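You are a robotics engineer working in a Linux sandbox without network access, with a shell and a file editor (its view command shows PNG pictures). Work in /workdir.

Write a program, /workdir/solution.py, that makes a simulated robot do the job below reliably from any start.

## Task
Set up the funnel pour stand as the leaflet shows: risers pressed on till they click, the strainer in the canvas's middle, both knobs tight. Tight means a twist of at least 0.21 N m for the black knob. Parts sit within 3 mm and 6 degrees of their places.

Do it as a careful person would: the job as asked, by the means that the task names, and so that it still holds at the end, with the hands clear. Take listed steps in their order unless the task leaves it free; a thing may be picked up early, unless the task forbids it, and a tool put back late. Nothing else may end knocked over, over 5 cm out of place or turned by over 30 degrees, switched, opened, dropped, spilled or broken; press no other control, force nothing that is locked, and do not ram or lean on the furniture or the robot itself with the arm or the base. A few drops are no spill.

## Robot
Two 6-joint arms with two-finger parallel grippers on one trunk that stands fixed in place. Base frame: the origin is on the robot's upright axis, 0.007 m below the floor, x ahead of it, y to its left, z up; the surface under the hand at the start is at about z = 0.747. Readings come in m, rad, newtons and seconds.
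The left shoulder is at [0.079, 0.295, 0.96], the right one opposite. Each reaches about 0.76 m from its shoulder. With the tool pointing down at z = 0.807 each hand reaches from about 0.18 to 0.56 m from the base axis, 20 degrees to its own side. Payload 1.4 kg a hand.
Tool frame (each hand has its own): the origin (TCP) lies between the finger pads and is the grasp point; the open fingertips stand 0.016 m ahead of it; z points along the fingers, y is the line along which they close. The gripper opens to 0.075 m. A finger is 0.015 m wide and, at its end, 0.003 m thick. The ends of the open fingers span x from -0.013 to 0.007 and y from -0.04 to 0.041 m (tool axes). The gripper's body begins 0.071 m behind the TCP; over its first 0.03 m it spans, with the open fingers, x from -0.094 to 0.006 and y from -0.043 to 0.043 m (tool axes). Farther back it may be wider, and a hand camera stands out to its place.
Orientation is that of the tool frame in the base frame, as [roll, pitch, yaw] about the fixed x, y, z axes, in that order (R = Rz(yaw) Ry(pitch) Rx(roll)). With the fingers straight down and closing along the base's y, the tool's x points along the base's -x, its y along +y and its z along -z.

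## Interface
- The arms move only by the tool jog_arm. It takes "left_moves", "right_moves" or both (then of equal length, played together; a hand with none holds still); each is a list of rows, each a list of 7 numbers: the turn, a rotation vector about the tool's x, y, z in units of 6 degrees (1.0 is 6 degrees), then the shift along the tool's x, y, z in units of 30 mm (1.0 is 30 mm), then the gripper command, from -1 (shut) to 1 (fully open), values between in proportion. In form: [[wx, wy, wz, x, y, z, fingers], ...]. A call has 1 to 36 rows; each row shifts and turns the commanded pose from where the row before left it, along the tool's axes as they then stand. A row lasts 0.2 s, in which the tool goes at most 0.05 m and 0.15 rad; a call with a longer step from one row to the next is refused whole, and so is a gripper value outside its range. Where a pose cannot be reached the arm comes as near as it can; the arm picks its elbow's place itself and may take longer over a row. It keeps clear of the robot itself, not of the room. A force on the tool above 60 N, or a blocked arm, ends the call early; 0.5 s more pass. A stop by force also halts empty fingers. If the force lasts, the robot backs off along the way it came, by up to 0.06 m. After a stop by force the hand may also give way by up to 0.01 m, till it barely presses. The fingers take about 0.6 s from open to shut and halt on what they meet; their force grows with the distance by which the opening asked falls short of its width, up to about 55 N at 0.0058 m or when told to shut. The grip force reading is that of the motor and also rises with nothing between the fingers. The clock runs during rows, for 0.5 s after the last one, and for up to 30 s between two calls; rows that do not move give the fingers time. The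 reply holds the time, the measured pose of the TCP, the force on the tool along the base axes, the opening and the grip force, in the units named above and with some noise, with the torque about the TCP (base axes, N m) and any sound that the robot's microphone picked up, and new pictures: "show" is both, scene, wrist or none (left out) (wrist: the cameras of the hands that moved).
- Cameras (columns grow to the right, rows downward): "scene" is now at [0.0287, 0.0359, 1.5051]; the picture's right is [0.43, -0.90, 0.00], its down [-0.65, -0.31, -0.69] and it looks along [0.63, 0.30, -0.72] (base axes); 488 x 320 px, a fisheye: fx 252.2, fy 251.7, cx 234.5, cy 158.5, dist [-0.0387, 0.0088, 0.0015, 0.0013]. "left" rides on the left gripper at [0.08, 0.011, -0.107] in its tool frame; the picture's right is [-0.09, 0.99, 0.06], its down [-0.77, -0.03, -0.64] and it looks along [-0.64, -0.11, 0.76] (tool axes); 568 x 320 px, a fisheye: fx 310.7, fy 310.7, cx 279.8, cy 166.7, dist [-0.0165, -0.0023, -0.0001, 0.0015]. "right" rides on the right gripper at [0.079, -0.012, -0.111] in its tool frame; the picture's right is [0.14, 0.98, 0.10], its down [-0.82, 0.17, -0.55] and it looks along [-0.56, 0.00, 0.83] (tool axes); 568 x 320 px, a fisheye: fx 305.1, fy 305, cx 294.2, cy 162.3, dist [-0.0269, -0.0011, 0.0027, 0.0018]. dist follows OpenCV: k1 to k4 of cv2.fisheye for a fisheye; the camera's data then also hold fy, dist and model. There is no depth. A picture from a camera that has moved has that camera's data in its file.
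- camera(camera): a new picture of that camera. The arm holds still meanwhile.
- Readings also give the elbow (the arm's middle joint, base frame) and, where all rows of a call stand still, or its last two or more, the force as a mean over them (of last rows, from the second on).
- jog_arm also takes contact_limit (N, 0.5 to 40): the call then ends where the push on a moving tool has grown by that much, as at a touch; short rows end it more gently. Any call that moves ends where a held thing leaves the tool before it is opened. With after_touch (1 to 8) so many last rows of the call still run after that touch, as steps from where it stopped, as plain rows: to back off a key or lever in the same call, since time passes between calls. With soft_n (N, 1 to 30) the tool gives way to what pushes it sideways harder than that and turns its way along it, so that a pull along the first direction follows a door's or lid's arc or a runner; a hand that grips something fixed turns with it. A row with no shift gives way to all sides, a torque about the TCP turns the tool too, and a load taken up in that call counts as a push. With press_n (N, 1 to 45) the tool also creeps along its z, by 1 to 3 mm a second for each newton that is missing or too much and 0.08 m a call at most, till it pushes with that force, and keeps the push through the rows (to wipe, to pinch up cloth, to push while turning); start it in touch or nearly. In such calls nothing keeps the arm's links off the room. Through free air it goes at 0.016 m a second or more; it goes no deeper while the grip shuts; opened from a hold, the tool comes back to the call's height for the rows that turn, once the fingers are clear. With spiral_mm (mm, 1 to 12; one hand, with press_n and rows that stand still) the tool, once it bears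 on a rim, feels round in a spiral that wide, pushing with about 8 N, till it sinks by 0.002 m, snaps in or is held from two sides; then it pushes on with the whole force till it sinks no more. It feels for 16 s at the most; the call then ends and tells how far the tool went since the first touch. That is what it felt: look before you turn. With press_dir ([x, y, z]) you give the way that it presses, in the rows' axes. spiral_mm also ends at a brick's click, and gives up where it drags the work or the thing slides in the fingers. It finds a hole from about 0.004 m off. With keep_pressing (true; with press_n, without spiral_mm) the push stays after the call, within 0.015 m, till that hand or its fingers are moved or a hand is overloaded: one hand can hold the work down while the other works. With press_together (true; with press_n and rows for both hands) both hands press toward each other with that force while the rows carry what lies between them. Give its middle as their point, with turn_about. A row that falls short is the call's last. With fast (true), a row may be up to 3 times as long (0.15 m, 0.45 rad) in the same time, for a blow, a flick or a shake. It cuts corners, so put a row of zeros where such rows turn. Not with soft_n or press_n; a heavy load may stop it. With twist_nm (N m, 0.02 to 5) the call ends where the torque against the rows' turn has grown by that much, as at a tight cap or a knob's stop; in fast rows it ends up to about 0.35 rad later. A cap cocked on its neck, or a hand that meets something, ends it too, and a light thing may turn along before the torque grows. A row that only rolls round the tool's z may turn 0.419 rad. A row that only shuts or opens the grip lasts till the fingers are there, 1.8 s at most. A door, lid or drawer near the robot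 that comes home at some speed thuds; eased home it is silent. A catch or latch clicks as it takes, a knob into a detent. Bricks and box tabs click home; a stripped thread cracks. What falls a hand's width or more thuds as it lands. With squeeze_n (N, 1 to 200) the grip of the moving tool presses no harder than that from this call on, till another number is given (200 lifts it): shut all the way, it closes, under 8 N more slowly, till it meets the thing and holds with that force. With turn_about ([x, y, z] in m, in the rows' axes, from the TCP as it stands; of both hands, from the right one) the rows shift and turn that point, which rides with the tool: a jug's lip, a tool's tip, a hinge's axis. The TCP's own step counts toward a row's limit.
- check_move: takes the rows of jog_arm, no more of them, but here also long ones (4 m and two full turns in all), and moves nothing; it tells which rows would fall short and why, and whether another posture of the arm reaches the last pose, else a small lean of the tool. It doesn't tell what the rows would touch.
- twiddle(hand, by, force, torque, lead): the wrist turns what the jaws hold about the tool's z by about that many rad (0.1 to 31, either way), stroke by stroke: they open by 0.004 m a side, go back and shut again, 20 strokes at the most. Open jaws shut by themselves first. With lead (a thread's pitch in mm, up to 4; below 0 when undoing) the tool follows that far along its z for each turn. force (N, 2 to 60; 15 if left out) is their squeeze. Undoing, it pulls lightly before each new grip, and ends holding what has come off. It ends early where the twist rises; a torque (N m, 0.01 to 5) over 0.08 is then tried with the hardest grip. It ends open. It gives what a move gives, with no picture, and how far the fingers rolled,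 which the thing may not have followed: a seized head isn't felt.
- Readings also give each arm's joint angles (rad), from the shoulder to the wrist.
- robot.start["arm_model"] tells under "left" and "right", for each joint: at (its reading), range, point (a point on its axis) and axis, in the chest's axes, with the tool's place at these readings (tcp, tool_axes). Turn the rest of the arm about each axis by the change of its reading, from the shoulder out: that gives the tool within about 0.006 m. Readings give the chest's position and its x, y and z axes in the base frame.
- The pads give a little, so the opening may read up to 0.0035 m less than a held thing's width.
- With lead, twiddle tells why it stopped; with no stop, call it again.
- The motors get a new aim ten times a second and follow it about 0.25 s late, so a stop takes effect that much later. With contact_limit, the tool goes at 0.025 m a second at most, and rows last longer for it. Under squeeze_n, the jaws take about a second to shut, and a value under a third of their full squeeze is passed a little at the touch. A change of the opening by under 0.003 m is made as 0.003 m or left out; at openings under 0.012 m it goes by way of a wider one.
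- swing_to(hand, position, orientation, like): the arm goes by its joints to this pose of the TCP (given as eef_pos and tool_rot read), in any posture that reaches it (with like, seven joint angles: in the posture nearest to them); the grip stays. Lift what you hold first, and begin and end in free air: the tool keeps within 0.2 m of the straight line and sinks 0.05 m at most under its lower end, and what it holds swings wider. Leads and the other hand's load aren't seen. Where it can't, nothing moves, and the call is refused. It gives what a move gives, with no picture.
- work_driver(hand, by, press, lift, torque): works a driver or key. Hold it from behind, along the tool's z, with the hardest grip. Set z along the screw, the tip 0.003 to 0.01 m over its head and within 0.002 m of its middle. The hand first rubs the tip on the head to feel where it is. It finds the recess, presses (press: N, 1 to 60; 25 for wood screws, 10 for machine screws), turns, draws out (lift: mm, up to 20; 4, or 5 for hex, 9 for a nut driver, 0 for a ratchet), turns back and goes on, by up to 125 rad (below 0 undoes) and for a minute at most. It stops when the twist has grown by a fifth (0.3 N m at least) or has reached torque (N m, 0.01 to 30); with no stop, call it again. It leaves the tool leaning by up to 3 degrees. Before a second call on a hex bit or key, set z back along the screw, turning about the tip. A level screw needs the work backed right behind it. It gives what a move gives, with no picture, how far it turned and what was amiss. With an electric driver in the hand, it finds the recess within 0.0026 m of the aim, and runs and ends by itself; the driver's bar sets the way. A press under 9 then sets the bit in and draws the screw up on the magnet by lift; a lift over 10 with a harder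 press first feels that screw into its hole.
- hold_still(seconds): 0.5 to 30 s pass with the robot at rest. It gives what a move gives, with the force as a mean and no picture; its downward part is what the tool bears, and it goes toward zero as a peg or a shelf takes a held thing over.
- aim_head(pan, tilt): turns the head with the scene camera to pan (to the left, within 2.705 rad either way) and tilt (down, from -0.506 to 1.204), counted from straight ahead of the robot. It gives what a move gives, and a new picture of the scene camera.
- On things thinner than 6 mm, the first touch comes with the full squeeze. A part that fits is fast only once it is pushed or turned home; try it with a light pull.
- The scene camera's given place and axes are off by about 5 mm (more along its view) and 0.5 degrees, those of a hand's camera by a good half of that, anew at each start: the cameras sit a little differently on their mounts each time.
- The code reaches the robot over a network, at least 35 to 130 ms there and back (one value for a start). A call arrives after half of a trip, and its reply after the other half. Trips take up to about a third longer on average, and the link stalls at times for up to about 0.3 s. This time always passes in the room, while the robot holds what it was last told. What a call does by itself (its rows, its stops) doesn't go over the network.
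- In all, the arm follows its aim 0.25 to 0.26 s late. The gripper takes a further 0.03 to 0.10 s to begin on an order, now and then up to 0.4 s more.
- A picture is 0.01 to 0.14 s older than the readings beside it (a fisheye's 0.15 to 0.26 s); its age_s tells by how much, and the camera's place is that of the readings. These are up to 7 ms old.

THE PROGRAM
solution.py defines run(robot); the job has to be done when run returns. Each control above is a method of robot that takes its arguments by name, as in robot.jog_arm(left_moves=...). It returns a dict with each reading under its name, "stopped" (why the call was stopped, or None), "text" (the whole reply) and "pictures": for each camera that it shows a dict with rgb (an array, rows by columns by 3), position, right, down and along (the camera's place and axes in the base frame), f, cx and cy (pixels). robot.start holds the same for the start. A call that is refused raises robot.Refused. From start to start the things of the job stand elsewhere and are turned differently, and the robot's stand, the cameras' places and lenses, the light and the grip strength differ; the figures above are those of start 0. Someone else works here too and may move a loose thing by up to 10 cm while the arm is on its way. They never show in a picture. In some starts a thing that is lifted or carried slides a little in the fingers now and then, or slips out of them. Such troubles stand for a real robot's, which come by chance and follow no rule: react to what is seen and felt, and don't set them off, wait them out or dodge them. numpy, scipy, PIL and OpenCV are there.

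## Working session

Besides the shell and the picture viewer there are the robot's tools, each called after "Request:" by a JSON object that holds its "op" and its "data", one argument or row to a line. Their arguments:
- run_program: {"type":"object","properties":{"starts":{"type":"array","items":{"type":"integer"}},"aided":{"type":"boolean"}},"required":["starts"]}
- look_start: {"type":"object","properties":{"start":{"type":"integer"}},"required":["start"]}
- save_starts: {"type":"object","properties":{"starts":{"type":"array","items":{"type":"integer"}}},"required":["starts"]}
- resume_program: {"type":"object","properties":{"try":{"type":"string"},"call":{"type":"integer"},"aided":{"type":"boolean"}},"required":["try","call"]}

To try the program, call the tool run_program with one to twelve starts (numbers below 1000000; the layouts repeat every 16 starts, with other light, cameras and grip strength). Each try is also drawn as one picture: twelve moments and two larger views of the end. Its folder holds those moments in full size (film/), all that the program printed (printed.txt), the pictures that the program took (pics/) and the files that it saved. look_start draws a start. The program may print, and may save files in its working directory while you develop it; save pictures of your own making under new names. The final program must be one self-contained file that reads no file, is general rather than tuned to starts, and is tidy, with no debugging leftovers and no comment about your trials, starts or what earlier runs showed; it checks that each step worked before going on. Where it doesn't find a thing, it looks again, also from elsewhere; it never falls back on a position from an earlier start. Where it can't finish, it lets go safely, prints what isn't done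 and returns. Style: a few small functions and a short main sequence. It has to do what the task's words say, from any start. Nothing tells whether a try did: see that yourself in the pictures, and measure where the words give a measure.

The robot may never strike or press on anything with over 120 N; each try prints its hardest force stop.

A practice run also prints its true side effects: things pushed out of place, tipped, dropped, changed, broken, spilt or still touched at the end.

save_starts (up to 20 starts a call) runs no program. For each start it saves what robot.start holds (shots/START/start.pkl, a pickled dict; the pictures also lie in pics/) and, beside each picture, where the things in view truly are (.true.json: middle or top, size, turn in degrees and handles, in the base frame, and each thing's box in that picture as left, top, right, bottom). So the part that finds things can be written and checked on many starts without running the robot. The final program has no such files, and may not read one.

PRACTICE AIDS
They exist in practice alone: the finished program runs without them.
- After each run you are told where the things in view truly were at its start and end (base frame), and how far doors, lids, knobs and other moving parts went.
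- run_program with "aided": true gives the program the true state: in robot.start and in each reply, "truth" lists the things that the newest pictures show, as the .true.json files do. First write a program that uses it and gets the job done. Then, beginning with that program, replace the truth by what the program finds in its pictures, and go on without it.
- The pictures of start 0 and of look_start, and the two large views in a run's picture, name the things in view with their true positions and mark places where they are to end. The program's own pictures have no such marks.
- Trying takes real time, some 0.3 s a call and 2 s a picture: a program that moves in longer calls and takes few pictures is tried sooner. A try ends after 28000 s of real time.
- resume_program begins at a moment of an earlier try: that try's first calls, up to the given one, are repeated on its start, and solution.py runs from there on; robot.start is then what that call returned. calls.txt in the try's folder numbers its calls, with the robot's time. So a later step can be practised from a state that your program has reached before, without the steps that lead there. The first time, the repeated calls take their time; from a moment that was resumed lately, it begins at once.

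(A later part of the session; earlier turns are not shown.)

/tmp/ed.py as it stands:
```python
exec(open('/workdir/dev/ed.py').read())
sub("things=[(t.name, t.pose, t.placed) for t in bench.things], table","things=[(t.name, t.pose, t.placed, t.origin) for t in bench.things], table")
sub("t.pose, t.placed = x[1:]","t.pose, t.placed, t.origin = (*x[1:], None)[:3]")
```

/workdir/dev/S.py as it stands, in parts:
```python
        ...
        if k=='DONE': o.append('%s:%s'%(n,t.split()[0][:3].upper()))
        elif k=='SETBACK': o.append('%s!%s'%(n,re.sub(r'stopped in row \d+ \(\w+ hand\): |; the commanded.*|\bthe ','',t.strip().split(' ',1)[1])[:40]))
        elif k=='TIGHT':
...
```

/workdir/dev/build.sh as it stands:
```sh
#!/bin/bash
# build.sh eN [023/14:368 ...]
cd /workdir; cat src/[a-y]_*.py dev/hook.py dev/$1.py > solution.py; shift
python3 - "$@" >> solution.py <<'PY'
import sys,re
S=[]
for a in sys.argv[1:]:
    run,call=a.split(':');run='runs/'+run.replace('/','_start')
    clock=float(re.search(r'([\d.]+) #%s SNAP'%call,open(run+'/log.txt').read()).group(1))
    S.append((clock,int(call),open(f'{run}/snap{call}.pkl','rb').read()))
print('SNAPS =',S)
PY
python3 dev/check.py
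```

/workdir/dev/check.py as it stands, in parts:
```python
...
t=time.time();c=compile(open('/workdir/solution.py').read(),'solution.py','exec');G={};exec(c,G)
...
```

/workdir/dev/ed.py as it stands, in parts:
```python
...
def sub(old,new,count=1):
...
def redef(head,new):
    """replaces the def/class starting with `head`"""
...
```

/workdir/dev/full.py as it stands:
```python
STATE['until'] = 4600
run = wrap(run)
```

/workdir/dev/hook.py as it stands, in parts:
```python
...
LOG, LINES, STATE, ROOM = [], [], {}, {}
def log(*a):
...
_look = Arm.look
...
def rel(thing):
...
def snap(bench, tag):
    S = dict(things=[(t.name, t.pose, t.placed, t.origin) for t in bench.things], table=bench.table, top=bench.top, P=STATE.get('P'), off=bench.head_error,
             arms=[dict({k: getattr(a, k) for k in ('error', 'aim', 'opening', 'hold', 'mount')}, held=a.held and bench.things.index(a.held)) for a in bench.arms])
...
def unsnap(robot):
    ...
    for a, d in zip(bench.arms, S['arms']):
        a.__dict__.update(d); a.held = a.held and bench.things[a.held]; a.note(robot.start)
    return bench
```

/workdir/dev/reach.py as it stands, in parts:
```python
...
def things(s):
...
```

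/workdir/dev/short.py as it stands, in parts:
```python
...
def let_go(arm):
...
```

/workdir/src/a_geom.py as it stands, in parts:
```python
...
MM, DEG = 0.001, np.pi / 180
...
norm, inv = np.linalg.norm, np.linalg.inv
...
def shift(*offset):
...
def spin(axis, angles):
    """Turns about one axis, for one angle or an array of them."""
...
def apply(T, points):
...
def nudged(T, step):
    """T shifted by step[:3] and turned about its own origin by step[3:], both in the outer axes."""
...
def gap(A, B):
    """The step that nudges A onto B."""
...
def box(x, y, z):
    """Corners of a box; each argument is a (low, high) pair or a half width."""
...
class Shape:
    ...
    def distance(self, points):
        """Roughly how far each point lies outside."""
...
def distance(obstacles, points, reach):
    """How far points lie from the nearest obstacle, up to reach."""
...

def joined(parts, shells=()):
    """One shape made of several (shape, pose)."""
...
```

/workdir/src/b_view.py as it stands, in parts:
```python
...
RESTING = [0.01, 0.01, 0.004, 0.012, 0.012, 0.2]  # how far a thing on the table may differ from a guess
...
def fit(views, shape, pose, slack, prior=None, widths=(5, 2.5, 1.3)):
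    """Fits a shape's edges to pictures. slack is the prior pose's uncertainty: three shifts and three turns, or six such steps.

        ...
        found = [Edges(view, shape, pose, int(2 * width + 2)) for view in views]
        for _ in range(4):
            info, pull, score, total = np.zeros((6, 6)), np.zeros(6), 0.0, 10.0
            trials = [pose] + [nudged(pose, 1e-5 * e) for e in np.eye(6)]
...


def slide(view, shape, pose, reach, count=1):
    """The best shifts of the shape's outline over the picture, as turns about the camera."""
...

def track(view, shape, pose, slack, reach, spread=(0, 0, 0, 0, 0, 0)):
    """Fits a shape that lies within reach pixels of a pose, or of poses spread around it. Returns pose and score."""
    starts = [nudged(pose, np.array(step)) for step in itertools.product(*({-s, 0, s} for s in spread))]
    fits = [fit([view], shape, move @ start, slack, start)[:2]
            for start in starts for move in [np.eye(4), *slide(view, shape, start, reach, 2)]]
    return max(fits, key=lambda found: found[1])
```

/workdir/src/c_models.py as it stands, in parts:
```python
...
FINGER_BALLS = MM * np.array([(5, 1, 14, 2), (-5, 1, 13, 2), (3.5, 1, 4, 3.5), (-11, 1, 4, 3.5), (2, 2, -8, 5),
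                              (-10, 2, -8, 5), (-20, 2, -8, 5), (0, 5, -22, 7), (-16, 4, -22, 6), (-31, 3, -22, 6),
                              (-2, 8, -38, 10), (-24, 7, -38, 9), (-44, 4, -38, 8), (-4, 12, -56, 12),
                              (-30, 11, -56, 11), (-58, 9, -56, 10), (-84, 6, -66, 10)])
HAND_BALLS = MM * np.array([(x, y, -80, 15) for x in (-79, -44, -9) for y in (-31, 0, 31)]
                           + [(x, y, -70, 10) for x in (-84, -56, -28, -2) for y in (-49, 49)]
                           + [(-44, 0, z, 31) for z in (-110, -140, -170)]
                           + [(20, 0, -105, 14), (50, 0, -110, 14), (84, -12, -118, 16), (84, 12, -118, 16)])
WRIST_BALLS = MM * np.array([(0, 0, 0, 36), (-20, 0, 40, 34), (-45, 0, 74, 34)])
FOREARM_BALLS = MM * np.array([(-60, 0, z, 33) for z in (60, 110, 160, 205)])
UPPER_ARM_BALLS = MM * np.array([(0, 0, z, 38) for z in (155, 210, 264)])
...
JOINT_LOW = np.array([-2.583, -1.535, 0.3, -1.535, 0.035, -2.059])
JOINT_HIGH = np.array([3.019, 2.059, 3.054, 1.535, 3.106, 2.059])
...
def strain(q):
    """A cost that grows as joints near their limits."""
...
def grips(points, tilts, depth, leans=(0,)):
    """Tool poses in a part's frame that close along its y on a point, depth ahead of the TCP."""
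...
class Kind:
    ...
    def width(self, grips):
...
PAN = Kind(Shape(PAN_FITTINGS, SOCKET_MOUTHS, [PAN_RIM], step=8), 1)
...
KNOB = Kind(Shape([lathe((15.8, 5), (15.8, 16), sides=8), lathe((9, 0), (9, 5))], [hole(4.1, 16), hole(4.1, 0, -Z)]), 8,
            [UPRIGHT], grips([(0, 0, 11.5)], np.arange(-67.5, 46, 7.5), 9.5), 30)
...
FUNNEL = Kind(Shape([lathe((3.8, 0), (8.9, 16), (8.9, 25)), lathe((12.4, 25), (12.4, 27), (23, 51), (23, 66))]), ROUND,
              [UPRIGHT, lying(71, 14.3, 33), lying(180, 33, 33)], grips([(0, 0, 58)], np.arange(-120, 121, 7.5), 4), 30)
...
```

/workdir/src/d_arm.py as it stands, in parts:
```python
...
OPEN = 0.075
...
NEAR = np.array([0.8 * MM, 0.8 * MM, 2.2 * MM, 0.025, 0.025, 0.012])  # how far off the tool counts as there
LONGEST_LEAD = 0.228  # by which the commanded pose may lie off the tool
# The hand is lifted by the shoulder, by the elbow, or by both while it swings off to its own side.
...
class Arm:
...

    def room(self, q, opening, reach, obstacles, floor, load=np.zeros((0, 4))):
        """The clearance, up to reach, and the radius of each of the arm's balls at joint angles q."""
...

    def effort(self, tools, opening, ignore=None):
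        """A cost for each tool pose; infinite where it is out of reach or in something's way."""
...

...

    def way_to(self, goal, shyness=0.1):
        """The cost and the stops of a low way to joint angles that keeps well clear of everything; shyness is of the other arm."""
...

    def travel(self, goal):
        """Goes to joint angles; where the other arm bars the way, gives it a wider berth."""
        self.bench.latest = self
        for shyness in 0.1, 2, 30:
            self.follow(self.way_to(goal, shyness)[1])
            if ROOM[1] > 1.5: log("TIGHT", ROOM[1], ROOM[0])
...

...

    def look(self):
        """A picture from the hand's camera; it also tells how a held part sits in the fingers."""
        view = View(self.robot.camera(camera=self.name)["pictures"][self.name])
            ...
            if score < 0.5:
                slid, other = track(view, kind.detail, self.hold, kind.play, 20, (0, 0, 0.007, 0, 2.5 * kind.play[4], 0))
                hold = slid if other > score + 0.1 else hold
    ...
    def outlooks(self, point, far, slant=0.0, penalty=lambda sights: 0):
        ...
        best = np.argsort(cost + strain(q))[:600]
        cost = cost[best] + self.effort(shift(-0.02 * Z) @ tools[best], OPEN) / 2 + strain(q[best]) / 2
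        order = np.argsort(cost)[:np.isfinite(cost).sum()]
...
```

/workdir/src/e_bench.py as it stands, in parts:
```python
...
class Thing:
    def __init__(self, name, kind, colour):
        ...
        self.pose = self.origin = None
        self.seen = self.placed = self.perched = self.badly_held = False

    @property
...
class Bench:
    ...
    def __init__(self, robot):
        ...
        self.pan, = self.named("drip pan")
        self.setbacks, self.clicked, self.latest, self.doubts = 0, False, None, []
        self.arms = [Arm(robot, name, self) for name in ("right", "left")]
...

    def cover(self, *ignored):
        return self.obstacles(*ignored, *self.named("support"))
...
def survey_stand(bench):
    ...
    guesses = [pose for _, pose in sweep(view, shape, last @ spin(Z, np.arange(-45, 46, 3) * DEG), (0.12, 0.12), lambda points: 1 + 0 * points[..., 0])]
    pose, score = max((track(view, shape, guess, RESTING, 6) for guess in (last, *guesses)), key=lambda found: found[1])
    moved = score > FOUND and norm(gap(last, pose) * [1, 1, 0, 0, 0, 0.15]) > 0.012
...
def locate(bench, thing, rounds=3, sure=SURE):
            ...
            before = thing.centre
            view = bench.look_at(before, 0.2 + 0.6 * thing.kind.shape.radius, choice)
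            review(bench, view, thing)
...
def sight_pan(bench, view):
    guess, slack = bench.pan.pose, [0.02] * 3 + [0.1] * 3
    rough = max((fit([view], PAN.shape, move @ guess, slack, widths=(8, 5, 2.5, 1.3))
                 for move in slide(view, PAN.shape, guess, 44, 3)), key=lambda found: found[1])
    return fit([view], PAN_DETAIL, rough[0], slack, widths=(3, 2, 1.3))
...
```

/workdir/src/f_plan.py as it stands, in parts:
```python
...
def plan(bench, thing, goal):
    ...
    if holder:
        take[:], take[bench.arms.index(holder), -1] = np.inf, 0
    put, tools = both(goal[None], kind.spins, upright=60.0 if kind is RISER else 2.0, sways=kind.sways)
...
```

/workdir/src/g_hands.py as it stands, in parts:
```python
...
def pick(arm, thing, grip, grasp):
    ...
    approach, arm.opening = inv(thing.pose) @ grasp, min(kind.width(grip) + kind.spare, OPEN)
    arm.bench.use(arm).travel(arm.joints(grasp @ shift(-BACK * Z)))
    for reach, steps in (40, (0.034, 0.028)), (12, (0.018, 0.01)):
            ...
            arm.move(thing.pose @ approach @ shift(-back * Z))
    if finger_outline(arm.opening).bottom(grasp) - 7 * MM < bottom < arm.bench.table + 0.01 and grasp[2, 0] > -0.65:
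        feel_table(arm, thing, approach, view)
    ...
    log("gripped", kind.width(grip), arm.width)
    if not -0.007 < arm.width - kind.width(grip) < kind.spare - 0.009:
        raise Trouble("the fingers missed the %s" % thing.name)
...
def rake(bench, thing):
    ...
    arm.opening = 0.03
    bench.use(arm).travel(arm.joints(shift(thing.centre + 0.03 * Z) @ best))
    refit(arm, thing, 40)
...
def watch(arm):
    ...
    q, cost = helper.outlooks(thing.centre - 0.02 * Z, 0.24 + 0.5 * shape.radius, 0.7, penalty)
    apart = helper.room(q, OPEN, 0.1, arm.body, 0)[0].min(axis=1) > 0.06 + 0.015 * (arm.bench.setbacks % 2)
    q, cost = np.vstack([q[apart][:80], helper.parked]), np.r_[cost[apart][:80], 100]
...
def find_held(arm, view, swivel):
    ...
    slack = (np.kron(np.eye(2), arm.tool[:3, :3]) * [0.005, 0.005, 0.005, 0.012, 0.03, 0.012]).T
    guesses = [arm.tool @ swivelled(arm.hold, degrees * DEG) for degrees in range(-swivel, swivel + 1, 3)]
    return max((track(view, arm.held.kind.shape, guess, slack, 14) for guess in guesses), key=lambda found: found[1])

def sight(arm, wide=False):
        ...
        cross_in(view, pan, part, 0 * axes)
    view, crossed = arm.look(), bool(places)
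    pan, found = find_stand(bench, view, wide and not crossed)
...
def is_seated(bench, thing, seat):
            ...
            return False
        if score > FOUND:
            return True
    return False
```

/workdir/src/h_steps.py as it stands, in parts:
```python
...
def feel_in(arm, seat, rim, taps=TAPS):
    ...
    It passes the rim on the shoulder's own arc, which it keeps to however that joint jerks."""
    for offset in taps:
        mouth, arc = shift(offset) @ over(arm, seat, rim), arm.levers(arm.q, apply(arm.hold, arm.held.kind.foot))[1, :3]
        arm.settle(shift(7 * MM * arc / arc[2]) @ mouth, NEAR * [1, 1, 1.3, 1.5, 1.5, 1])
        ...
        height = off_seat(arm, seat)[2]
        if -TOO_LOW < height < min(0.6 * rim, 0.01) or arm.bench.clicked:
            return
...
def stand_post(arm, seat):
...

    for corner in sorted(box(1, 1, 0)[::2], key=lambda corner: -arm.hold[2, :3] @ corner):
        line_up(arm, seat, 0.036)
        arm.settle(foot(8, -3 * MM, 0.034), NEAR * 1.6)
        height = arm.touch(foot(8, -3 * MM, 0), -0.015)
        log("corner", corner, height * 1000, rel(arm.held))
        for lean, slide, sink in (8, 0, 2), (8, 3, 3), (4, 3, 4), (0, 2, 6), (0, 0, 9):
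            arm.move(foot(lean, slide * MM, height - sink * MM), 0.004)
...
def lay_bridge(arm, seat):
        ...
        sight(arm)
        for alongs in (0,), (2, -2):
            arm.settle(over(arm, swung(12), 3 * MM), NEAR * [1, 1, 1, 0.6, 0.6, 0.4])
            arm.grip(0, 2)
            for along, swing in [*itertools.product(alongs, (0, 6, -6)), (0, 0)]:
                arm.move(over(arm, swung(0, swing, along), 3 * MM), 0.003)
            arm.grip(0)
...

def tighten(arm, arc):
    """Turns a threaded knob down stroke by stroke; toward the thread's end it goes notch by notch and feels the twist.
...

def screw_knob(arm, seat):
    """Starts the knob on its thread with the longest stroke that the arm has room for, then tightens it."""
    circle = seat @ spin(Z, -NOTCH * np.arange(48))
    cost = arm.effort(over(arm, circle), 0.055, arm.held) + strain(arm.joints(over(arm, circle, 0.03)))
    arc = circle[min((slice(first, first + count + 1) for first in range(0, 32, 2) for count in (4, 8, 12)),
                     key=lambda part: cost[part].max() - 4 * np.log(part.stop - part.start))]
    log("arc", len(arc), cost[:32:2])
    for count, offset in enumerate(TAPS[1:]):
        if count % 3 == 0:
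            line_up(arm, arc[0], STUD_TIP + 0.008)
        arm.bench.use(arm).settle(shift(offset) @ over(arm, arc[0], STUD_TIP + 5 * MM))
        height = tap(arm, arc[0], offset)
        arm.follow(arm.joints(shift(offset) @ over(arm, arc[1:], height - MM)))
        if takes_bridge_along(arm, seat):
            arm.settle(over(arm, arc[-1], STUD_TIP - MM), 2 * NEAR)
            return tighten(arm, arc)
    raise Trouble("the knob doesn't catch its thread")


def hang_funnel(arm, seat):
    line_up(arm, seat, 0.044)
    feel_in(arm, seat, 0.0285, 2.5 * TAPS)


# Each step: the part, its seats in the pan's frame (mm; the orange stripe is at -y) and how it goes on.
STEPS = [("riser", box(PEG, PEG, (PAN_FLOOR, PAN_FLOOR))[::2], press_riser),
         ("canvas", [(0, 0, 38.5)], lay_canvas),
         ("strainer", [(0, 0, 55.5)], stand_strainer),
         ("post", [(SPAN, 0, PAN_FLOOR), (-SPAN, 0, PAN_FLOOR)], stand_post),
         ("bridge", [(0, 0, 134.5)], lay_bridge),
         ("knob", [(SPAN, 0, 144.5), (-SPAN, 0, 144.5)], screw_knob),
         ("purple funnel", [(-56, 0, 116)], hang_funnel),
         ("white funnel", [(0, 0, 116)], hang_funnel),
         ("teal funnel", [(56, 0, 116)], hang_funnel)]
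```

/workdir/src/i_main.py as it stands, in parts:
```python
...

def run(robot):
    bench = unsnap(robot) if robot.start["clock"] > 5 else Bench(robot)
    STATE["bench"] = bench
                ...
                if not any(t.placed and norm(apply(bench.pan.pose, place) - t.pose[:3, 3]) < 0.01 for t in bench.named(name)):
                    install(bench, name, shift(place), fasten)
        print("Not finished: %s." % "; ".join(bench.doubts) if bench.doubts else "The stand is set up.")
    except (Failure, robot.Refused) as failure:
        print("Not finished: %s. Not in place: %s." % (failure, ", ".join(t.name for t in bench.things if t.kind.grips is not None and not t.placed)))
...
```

```bash
cd /workdir && cat > /tmp/e.py <<'E'
exec(open('/workdir/dev/ed.py').read())
# --- clearances
sub('''def joined(parts, shells=()):''','''def clearance(balls, obstacles, reach, floor=0.0):
    """The room, up to reach, around each of some balls (centres, radii)."""
    centres, radii = balls
    return np.minimum(distance(obstacles, centres, radii + reach), centres[..., 2] - floor) - radii


def joined(parts, shells=()):''')
redef('    def room(','''
    def balls(self, q, opening, load=np.zeros((0, 4))):
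        """The centres and radii of the balls that fill the arm at joint angles q."""
        forearm, wrist, tool, upper_arm = self.frames(q)
        half = np.multiply.outer(opening, shift(Y / 2) - np.eye(4))
        groups = ((tool, HAND_BALLS), (tool + tool @ half, FINGER_BALLS), (tool - tool @ half, FINGER_BALLS * [1, -1, 1, 1]),
                  (wrist, WRIST_BALLS), (forearm, FOREARM_BALLS), (upper_arm, UPPER_ARM_BALLS), (tool, load))
        return np.concatenate([apply(pose, balls[:, :3]) for pose, balls in groups], axis=1), np.concatenate([balls[:, 3] for _, balls in groups])
''')
redef('    def effort(','''
    def effort(self, tools, opening, ignore=None, headroom=-BERTH):
        """A cost for each tool pose; infinite where it is out of reach or in something's way."""
        bench, q = self.bench, self.joints(tools)
        cost = strain(q)
        fine = np.isfinite(cost)
        if fine.any():
            balls = self.balls(q[fine], np.broadcast_to(opening, cost.shape)[fine])
            tight = np.maximum(1 - clearance(balls, bench.obstacles(ignore), 0.02, bench.table) / np.minimum(2 * MM + 1.2 * balls[1], 0.02), 0)
            cost[fine] += np.where(tight.max(axis=1) < 0.96, 4 * tight.max(axis=1) ** 3 + 0.5 * (tight ** 2).sum(axis=1), np.inf)
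            cost[fine] += 10 * (1 - clearance(balls, bench.wobbly(ignore), BERTH, bench.table + headroom).min(axis=1) / BERTH) ** 2
        return cost
''')
redef('    def way_to(','''
    def way_to(self, goal, shyness=0.1, target=None):
        """The cost and the stops of a way to joint angles that keeps well clear of everything; shyness is of the other arm."""
        bench, load, other = self.bench, np.zeros((0, 4)), self.other.body
        if self.held:
            points = self.held.kind.shape.points
            load = np.insert(apply(self.hold, points[::1 + len(points) // 60]), 3, 2 * MM, axis=1)
        least, best = np.inf, None
        for (up, down), rise in itertools.product(sorted(itertools.product((0, 1, 2, 3, 5, 7), repeat=2), key=sum), RAISES):
            if 0.02 * (up + down) < least:
                vias = [(q + k * rise).clip(JOINT_LOW + 0.04, JOINT_HIGH - 0.04) for q, k in ((self.q, up), (goal, down)) if k]
                path = [self.q, *vias, goal]
                q = np.vstack([np.linspace(a, b, 2 + int(abs(b - a).max() / 0.03))[1:] for a, b in zip(path, path[1:])])
                balls = self.balls(q, max(self.width, self.opening), load)
                room, apart, berth, height = (clearance(balls, *among).min(axis=1)[:-1] for among in (
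                    (bench.obstacles(self.held), 0.05), (other, 0.09), (bench.wobbly(self.held, target), 0.07), ([], HEADROOM, bench.table)))
                risk = np.exp(-np.min([room, apart, berth - BERTH / 2, height], axis=0) / 0.007)
                cost = 0.02 * (up + down) + (risk + shyness * (1 - apart / 0.09) ** 3 + 0.15 * (1 - height / HEADROOM)).sum()
                if cost < least and len(room): ROOM[0] = (up, down, rise[:2], '%.3f %d/%d apart %.3f berth %.3f' % (room.min(), room.argmin(), len(room), apart.min(), berth.min()))
                least, best = min((least, best), (cost, path[1:]), key=lambda way: way[0])
        ROOM[1] = least
        return least, best
''')
sub('''    def travel(self, goal):
        """Goes to joint angles; where''','''    def travel(self, goal, target=None):
        """Goes to joint angles, which may be close to a target thing; where''')
sub('self.way_to(goal, shyness)[1]','self.way_to(goal, shyness, target)[1]')
sub('self.effort(shift(-0.02 * Z) @ tools[best], OPEN) / 2','self.effort(shift(-0.02 * Z) @ tools[best], OPEN, None, HEADROOM - BERTH - 0.02) / 2')
sub('''LONGEST_LEAD = 0.228''','''BERTH, HEADROOM = 0.035, 0.1  # where it can, the hand keeps so far from what tips easily, and so high over the table
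LONGEST_LEAD = 0.228''')
sub('''    def cover(self, *ignored):''','''    def wobbly(self, *ignored):
        """The funnels that stand on their spouts."""
        return [(shape, pose) for shape, pose in self.obstacles(*ignored, *self.placed) if shape is FUNNEL.body and pose[2, 2] > 0.9]

    def cover(self, *ignored):''')
sub('helper.room(q, OPEN, 0.1, arm.body, 0)[0].min(axis=1)','clearance(helper.balls(q, OPEN), arm.body, 0.1).min(axis=1)')
sub('travel(arm.joints(grasp @ shift(-BACK * Z)))','travel(arm.joints(grasp @ shift(-BACK * Z)), thing)')
sub('travel(arm.joints(shift(thing.centre + 0.03 * Z) @ best))','travel(arm.joints(shift(thing.centre + 0.03 * Z) @ best), thing)')
sub('0.2 + 0.6 * thing.kind.shape.radius, choice','0.23 + 0.4 * thing.kind.shape.radius, choice')
# --- faint things
sub('''            if score > FOUND:
                thing.pose = pose
                if norm(thing.centre - before) < 0.035 and (score > sure - 0.03 * choice or attempt):''',
'''            confirmed = choice and score > FOUND - 0.04 and norm(apply(pose, thing.kind.shape.centre) - before) < 6 * MM
            if score > FOUND or confirmed:
                thing.pose = pose
                if norm(thing.centre - before) < 0.035 and (score > sure - 0.03 * choice or attempt or confirmed and thing.kind is FUNNEL):''')
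# --- picking
sub('''    if not -0.007 < arm.width - kind.width(grip) < kind.spare - 0.009:''','''    if not (0.01 if thing.badly_held else kind.width(grip) - 0.007) < arm.width < kind.width(grip) + kind.spare - 0.009:''')
sub('''and grasp[2, 0] > -0.65:''','''and grasp[2, 0] > -0.65 and kind is not BRIDGE:''')
sub('''        take[:], take[bench.arms.index(holder), -1] = np.inf, 0''','''        take[:], take[bench.arms.index(holder), norm((grips - grips[-1]) * [1, 1, 1, 15], axis=(1, 2)) < 0.07] = np.inf, 0''')
# --- slid holds
sub('''    def look(self):
        """A picture from the hand's camera; it also tells how a held part sits in the fingers."""''','''    def look(self, *hints):
        """A picture from the hand's camera; it also tells how a held part sits in the fingers. Hints are other holds to try."""''')
sub('''                slid, other = track(view, kind.detail, self.hold, kind.play, 20, (0, 0, 0.007, 0, 2.5 * kind.play[4], 0))''',
'''                spread = 0, 0, 0.007, 0, 2.5 * kind.play[4], 0
                slid, other = best_of(track(view, kind.detail, guess, kind.play, 20, spread) for guess in (self.hold, *hints))''')
sub('''def look(self):
    v = _look(self)''','''def look(self, *hints):
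    v = _look(self, *hints)''')
sub('''    view, crossed = arm.look(), bool(places)''','''    crossed, slip = bool(places), gap(arm.hold, inv(arm.tool) @ part) * [1, 0, 1, 0, 0, 0]
    view = arm.look(nudged(arm.hold, slip)) if crossed and norm(slip) > 0.01 else arm.look()''')
sub('''    guesses = [arm.tool @ swivelled(arm.hold, degrees * DEG) for degrees in range(-swivel, swivel + 1, 3)]
    return max((track(view, arm.held.kind.shape, guess, slack, 14) for guess in guesses), key=lambda found: found[1])''',
'''    fits = [(*track(view, arm.held.kind.shape, arm.tool @ swivelled(arm.hold, degrees * DEG), slack, 14), degrees)
            for degrees in range(-swivel, swivel + 1, 3)]
    return best_of((pose, score - 0.003 * min(abs(degrees), 9)) for pose, score, degrees in fits)''')
sub('''def track(view,''','''def best_of(fits):
    return max(fits, key=lambda found: found[1])


def track(view,''')
sub('''    fits = [fit([view], shape, move @ start, slack, start)[:2]
            for start in starts for move in [np.eye(4), *slide(view, shape, start, reach, 2)]]
    return max(fits, key=lambda found: found[1])''','''    return best_of(fit([view], shape, move @ start, slack, start)[:2]
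                   for start in starts for move in [np.eye(4), *slide(view, shape, start, reach, 2)])''')
sub('''max((track(view, shape, guess, RESTING, 6) for guess in (last, *guesses)), key=lambda found: found[1])''','''best_of(track(view, shape, guess, RESTING, 6) for guess in (last, *guesses))''')
sub('''    rough = max((fit([view], PAN.shape, move @ guess, slack, widths=(8, 5, 2.5, 1.3))
                 for move in slide(view, PAN.shape, guess, 44, 3)), key=lambda found: found[1])''','''    rough = best_of(fit([view], PAN.shape, move @ guess, slack, widths=(8, 5, 2.5, 1.3)) for move in slide(view, PAN.shape, guess, 44, 3))''')
# --- funnel, post, bridge
sub('''    for offset in taps:
        mouth''','''    for count, offset in enumerate(taps):
        mouth''')
sub('min(0.6 * rim, 0.01) or','min(0.6 * rim, 0.01 + 0.004 * count) or')
sub('''    for corner in sorted(box(1, 1, 0)[::2], key=lambda corner: -arm.hold[2, :3] @ corner):
        line_up(arm, seat, 0.036)
        arm.settle(foot(8, -3 * MM, 0.034), NEAR * 1.6)
        height = arm.touch(foot(8, -3 * MM, 0), -0.015)''','''    for reach, corner in zip((3, 4.5, 6, 6), sorted(box(1, 1, 0)[::2], key=lambda corner: -arm.hold[2, :3] @ corner)):
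        line_up(arm, seat, 0.036)
        arm.settle(foot(8, -reach * MM, 0.034), NEAR * 1.6)
        height = arm.touch(foot(8, -reach * MM, 0), -0.015)''')
sub('(8, 3, 3), (4, 3, 4), (0, 2, 6), (0, 0, 9):','(8, reach, 3), (4, reach, 4), (0, reach - 1, 6), (0, 0, 9):')
sub('''    for _ in range(4):
        line_up(arm, swung(20), 0.024)''','''    for height in 3 * MM, -MM, MM, -MM:
        line_up(arm, swung(20), 0.024)''')
sub('''        for alongs in (0,), (2, -2):''','''        for alongs, swing in ((0,), 6), ((2, -2), 9):''')
sub('''            for along, swing in [*itertools.product(alongs, (0, 6, -6)), (0, 0)]:
                arm.move(over(arm, swung(0, swing, along), 3 * MM), 0.003)''','''            for along, aside in [*itertools.product(alongs, (0, swing, -swing)), (0, 0)]:
                arm.move(over(arm, swung(0, aside, along), height - abs(along) * MM), 0.003)''')
# --- knobs
redef('def tighten(','''
def stroke_arc(arm, knob, seat):
    """The knob's poses, notch by notch, along the longest stroke that the arm has room for."""
    circle = seat @ spin(Z, -NOTCH * np.arange(48))
    cost = arm.effort(over(arm, circle), 0.055, knob) + strain(arm.joints(over(arm, circle, 0.03)))
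    return circle[min((slice(first, first + count + 1) for first in range(0, 32, 2) for count in (4, 8, 12)),
                      key=lambda part: cost[part].max() - 4 * np.log(part.stop - part.start))]


def wind(arm, arc, enough=np.inf):
    """Turns a threaded knob down stroke by stroke, for so many turns or till it is tight; toward the thread's end it feels the twist at each notch.

    The knob is tight when the twist has ended a stroke, and is there again at once in a new grip."""
    knob, higher, twists, stiff = arm.held, 1.5 * MM, arm.held.twists, False
    for _ in range(300 // (len(arc) - 1)):
        level = higher + max(STUD_TIP - MM - PITCH * knob.turns, 0)
        with suppress(Trouble):
            arm.grip(0.055)
            back = arc[norm(arc - inv(arm.bench.pan.pose) @ knob.pose, axis=(1, 2)).argmin()::-1]
            arm.follow(arm.joints(over(arm, back, level + MM)))
            arm.relax()
            arm.settle(over(arm, arc[0], level), NEAR * [2, 2, 1.2, 2, 2, 3])
            arm.grip(0, KNOB.squeeze)
            if not 0.025 < arm.width < 0.0335:  # the fingers have slid off its top, or have the bridge
                higher = np.clip(higher + 2 * MM * np.sign(arm.width - 0.03), -6 * MM, 8 * MM)
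                log("  regrip", arm.width, rel(arm.held))
                continue
            notches, retry = 4 if knob.turns < 3.5 else 1, stiff
            for count, path in enumerate(arm.joints(over(arm, arc[1:], level)).reshape(-1, notches, 6)):
                twists.append(arm.follow(path, 0.012)[arm.name + "_moment"][2])
                knob.turns += notches * NOTCH / (2 * np.pi)
                stiff = twists[-1] > np.median(twists) + TIGHT
                if stiff:
                    break
            log("  stroke", count, twists[-4:], arm.width, rel(arm.held))
            if stiff and retry and count < 2 or knob.turns > enough:
                log("tight" if stiff else "started", knob.turns, np.median(twists), twists[-6:], rel(arm.held))
                return
    let_go(arm)
    raise Failure("a knob doesn't get tight")
''')
redef('def screw_knob(','''
def screw_knob(arm, seat):
    """Starts the knob on its thread. The first one is left loose, so that the frame still gives; the second is tightened."""
    bench, arc = arm.bench, stroke_arc(arm, arm.held, seat)
    log("arc", len(arc))
    for count, offset in enumerate(TAPS[1:]):
        if count % 3 == 0:
            line_up(arm, arc[0], STUD_TIP + 0.008)
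        bench.use(arm).settle(shift(offset) @ over(arm, arc[0], STUD_TIP + 5 * MM))
        height = tap(arm, arc[0], offset)
        arm.follow(arm.joints(shift(offset) @ over(arm, arc[1:], height - MM)))
        if takes_bridge_along(arm, seat):
            with suppress(Trouble):
                arm.settle(over(arm, arc[-1], STUD_TIP - MM), 2 * NEAR)
            wind(arm, arc, np.inf if bench.loose_knob else 0.7)
            bench.loose_knob = bench.loose_knob or (arm, arm.held, arm.hold, seat, bench.pan.pose[2, 3])
            return
    raise Trouble("the knob doesn't catch its thread")


def tighten_first_knob(bench):
    """Goes back to the knob that was left loose, with the hand and the hold that started it."""
    arm, knob, hold, seat, level = bench.loose_knob
    bench.move(bench.pan, shift((level - bench.pan.pose[2, 3]) * Z) @ bench.pan.pose)
    arm.hold, arm.opening = hold, 0.055
    arc = stroke_arc(arm, knob, seat)
    bench.use(arm).travel(arm.joints(over(arm, arc[0], 0.035)))
    for reach, height in (40, 0.02), (12, STUD_TIP):
        view, place = arm.look(), bench.pan.pose @ shift((STUD_TIP - 2 * MM) * Z) @ seat
        view.others = []
        pose, score = track(view, KNOB.shape, place, [0.01, 0.01, 0.0005, 0.01, 0.01, 0.2], reach)
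        log("return", score, gap(place, pose) * 1000, rel(knob))
        if score < FOUND:
            raise Trouble("the knob isn't where it was left")
        bench.move(bench.pan, shift(gap(place, pose)[:3]) @ bench.pan.pose)
        arm.settle(over(arm, arc[0], height), 2 * NEAR)
    knob.pose, arm.held = arm.tool @ hold, knob
    wind(arm, arc)
    bench.loose_knob = None
    let_go(arm)
    knob.pose = bench.pan.pose @ seat
''')
sub('''        self.seen = self.placed = self.perched = self.badly_held = False''','''        self.seen = self.placed = self.perched = self.badly_held = False
        self.turns, self.twists = 0.0, []''')
sub('''self.setbacks, self.clicked, self.latest, self.doubts = 0, False, None, []''','''self.setbacks, self.clicked, self.latest, self.loose_knob, self.doubts = 0, False, None, None, []''')
sub('''def run(robot):
    bench = unsnap''','''def finish_knobs(bench):
    for bench.setbacks in range(5):
        with suppress(Trouble, bench.robot.Refused):
            if bench.setbacks:
                log("SETBACK", "first knob")
                recover(bench, False)
            if bench.loose_knob:
                tighten_first_knob(bench)
            return
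    raise Trouble("a knob isn't tight")


def run(robot):
    bench = unsnap''')
sub('''                    install(bench, name, shift(place), fasten)
''','''                    install(bench, name, shift(place), fasten)
            finish_knobs(bench)
''')
sub("S = dict(things=","K = bench.loose_knob\n    S = dict(loose=K and (bench.arms.index(K[0]), bench.things.index(K[1]), *K[2:], K[1].turns, K[1].twists), things=")
sub("""a.note(robot.start)
    return bench""","""a.note(robot.start)
    if S.get('loose'):
        a, t, *K, turns, twists = S['loose']; t = bench.things[t]; t.turns, t.twists = turns, twists; bench.loose_knob = (bench.arms[a], t, *K)
    return bench""")
E
python3 /tmp/e.py && grep -n "\.room(" -r src dev/*.py | head; cat dev/late.py dev/short.py; cat dev/sim.py dev/par.sh; cat dev/check.py
```

```text
dev/why.py:8:        r,rad=arm.room(arm.joints(T[ok]),op[ok],.03,th);k=(r/np.minimum(.002+1.2*rad,.02)).min(1).argmax();j=(r[k]/np.minimum(.002+1.2*rad,.02)).argmin();who='table/trunk'
dev/why.py:12:            if arm.room(arm.joints(T[ok][k:k+1]),op[ok][k:k+1],.03,th)[0][0,j]>r[k,j]+1e-6: who=t.name
STEPS = STEPS[3:]
run = wrap(run)
STEPS = [(STEPS[0][0], STEPS[0][1], STEPS[0][2])]
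_let_go = let_go
def let_go(arm):
    _let_go(arm); P = STATE['P']; arm.look(); log('PAN moved', gap(P, STATE['P']) * 1000); raise TimeoutError
run = wrap(run)
exec(open('/workdir/dev/simbase.py').read())
for s in map(int,sys.argv[1:]):
    b=mkbench(s);o=f'{s}:';t0=time.time()
    for name,seat in seats(b):
        c=[t for t in b.named(name) if not t.placed]
        th=min(c, key=lambda t: awkwardness(b,t));kind=th.kind
        goal=b.pan.pose@seat;o+=' '+name[:2]+':'
        for k in range(6):
            th.badly_held=awkwardness(b,th)>20;o+='P'*int(th.badly_held)
            try: arm,grip,grasp,nxt,last=plan(b,th,goal)
            except Trouble:
                o+=f'FAIL{th.centre[:2]}';break
            o+=arm.name[0].upper()+('%.0f'%LAST[7]);th.pose=nxt
            if not last and kind is RISER and nxt[2,2]>.8: th.pose=shift(*nxt[:2,3],b.table)
            if last:o+='/%d'%(np.arccos(-LAST[16][2])/DEG+.5);break
        th.pose=goal;th.placed=True
    print(o,'%.0fs'%(time.time()-t0),flush=True)
#!/bin/bash
cd /workdir; export OMP_NUM_THREADS=1; f=$1; shift; echo $@ | xargs -n $(( ($# + 1) / 2 )) -P 2 python3 dev/$f.py 2>&1
import dis,builtins,time,types
t=time.time();c=compile(open('/workdir/solution.py').read(),'solution.py','exec');G={};exec(c,G)
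def walk(c):
    for i in dis.get_instructions(c):
        if i.opname=='LOAD_GLOBAL' and i.argval not in G and not hasattr(builtins,i.argval): print('UNDEFINED',i.argval,'in',c.co_name)
    for k in c.co_consts:
        if isinstance(k,types.CodeType): walk(k)
walk(c);print('ok %.1fs'%(time.time()-t))
```

```bash
cd /workdir && sed -i 's/knob\.turns/knob.wound/g; s/self\.turns, self\.twists/self.wound, self.twists/' src/*.py && sed -i 's/K\[1\]\.turns/K[1].wound/; s/t\.turns, t\.twists/t.wound, t.twists/' dev/hook.py && dev/par.sh sim 0 1 2 3 4 5 6 7 8 9 10 11 12 13 14 15
```

```text
0: ri:R10L0/0 ri:R14R8L0/0 ri:R10L0/0 ri:R10L0/0 ca:L45/60 st:R6L0/0 po:L8L2/50 po:L9L3/40 br:L2/30 kn:L1/23 kn:L0/15 pu:R8L1/37 wh:L2/30 te:L1/37 32s
8: ri:R12R3/15 ri:R21R15R7/23 ri:R14R8R0/0 ri:R21R8R0/0 ca:L40/61 st:R5/30 po:R4/40 po:L4/50 br:R2/18 kn:R1/23 kn:R12/38 pu:R3/30 wh:R1/37 te:R1/30 38s
1: ri:L15L9R0/0 ri:R13L2/8 ri:R16L9L0/0 ri:R24L8L0/0 ca:R40/61 st:R0/0 po:L8R2/50 po:L16L2/60 br:L1/15 kn:R0/8 kn:R4/30 pu:R1/30 wh:R1/23 te:R0/15 55s
9: ri:R31R25L17/38 ri:R21R14L6/23 ri:R18R11R4/15 ri:R25R8L0/0 ca:L39/65 st:R5/38 po:L24R17/50 po:L9L3/45 br:L2/25 kn:R7/38 kn:R12L1/15 pu:R8L1/37 wh:R9/45 te:R9/45 53s
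2: ri:R27L17/38 ri:R32R21/38 ri:R10L2/8 ri:PR23R15L7/23 ca:L40/61 st:R8/38 po:L21L15/50 po:L8R2/70 br:L5/34 kn:R9L3/30 kn:R11R5/38 pu:R13/45 wh:R19/53 te:L9/45 37s
10: ri:R31R25L17/38 ri:R20L7/23 ri:R19R12R4/15 ri:R17L8L0/0 ca:R39/65 st:R5/38 po:L24R15/50 po:L3/65 br:L2/25 kn:R21R6/38 kn:PFAIL[ 0.78 -0.25] pu:R8L1/45 wh:R10/45 te:R9/45 53s
3: ri:R9L0/0 ri:R9R0/0 ri:R15R9R1/8 ri:R28R9R0/0 ca:R42/56 st:R0/15 po:L16R9R3/50 po:L3/55 br:L1/15 kn:R2/0 kn:R7L0/8 pu:R3/52 wh:L4/37 te:R0/23 43s
11: ri:R15R9L0/0 ri:R13L0/0 ri:R14R8R0/0 ri:R10L0/0 ca:L42/56 st:R2/30 po:L18R10R4/50 po:L2/65 br:R2/23 kn:R0/8 kn:L0/8 pu:R8/38 wh:R2/30 te:R1/23 43s
4: ri:R21L11/30 ri:R19R7/23 ri:R9L1/8 ri:R18R8R0/0 ca:L38/65 st:R2/37 po:L5/40 po:L8R2/45 br:R2/18 kn:R10L3/30 kn:R4/15 pu:R2/30 wh:R4/30 te:R11/45 35s
12: ri:R15R7/23 ri:R25R19R11/30 ri:R11R0/0 ri:R30R11R2/8 ca:L40/61 st:PR13R1/30 po:R3/50 po:L6/70 br:R3/18 kn:R1/23 kn:R13L4/30 pu:R3/45 wh:R3/37 te:R2/30 28s
5: ri:R9L1/8 ri:L12L0/0 ri:R15R8R0/0 ri:R27R8R0/0 ca:L40/61 st:R0/15 po:R4/45 po:L8L2/70 br:L1/15 kn:R2/0 kn:L2/23 pu:R3/45 wh:R2/37 te:R1/30 43s
13: ri:R8L0/0 ri:R9R1/8 ri:R15R8L0/0 ri:R9R0/0 ca:R40/61 st:R0/15 po:L4/70 po:R6/55 br:L1/15 kn:L1/15 kn:R5/0 pu:R0/23 wh:R1/23 te:R3/30 30s
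14: ri:R12L0/0 ri:R14R8R0/0 ri:R8L0/0 ri:R15R8R0/0 ca:R41/65 st:R0/15 po:L3/50 po:L10L4/45 br:R1/15 kn:R7L1/23 kn:R1/15 pu:R2/30 wh:R1/23 te:L2/37 42s
6: ri:R14R8L0/0 ri:R9L0/0 ri:R14L8L0/0 ri:R20L8L0/0 ca:L43/55 st:L0/0 po:L21L15/50 po:L8L2/55 br:L10/31 kn:R7L1/23 kn:R7L0/0 pu:L2/37 wh:L0/15 te:L0/15 66s
15: ri:R10L0/0 ri:R9L1/8 ri:R8L0/0 ri:R15R8R0/0 ca:R40/60 st:R7/38 po:L11L4/50 po:L10L2/50 br:L2/15 kn:R0/15 kn:R6L0/8 pu:R7L1/37 wh:R5/30 te:R1/30 38s
7: ri:R19R10/30 ri:R20R12/30 ri:R10R0/0 ri:PR16R9R1/8 ca:L40/60 st:R1/30 po:R24R15/50 po:L14R8/55 br:R3/22 kn:R3/30 kn:PFAIL[ 0.76 -0.43] pu:R5/38 wh:R10R2/37 te:R2/45 27s
```

```bash
cd /workdir && grep -H "SETBACK" runs/05[4-7]_start*/log.txt | sed 's/.*SETBACK //; s/in row [0-9]* ([a-z]* hand)//; s/; the commanded.*//; s/\(purple\|white\|teal\) //g' | cut -c1-90 | sort | uniq -c | sort -rn | head -30; grep -H "SETBACK.*left the tool" runs/05[4-7]_start*/log.txt | cut -c6-75; sed -i 's/4600/5600/' dev/full.py; dev/build.sh full
```

```text
     21 funnel the funnel isn't to be found
     18 riser the riser doesn't click
     10 funnel the fingers missed the funnel
      9 funnel the stand isn't where it was seen
      8 post no hand reaches the post
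      8 post it found no way there; nothing moved
      7 riser the stand isn't where it was seen
      7 canvas the canvas isn't where it was seen
      7 bridge the bridge isn't to be found
      7 bridge no hand can bring the bridge to its place
      6 bridge the bridge isn't where it was seen
      5 post the post doesn't get over its place
      5 funnel the funnel isn't where it was seen
      4 canvas row 1 steps farther than a row can; nothing moved
      3 riser the fingers missed the riser
      3 riser stopped : the arm was blocked (hand on something outside)
      3 post stopped : the held thing left the tool
      3 knob the knob doesn't get over its place
      3 knob the fingers missed the knob
      3 canvas the canvas doesn't leave the fingers
      2 riser the riser isn't where it was seen
      2 post the post doesn't go in
      2 bridge the bridge doesn't get over its place
      2 bridge stopped : the held thing left the tool
      1 riser stopped : the arm was blocked
      1 post the post lies the other way round
      1 post the fingers missed the post
      1 post no good hold on the post
      1 knob the knob isn't where it was seen
      1 knob no hand can bring the knob to its place
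055_start7/log.txt: 987.8 #571 SETBACK canvas stopped in row 4 (right 
056_start13/log.txt:1185.5 #692 SETBACK post stopped in row 6 (left ha
056_start26/log.txt:1253.3 #690 SETBACK post stopped in row 7 (right h
056_start26/log.txt:1560.5 #876 SETBACK bridge stopped in row 5 (left 
056_start31/log.txt:2561.3 #1476 SETBACK purple funnel stopped in row 
057_start38/log.txt:1942.2 #1104 SETBACK bridge stopped in row 10 (lef
057_start41/log.txt:1679.5 #942 SETBACK post stopped in row 6 (right h
ok 1.8s
```

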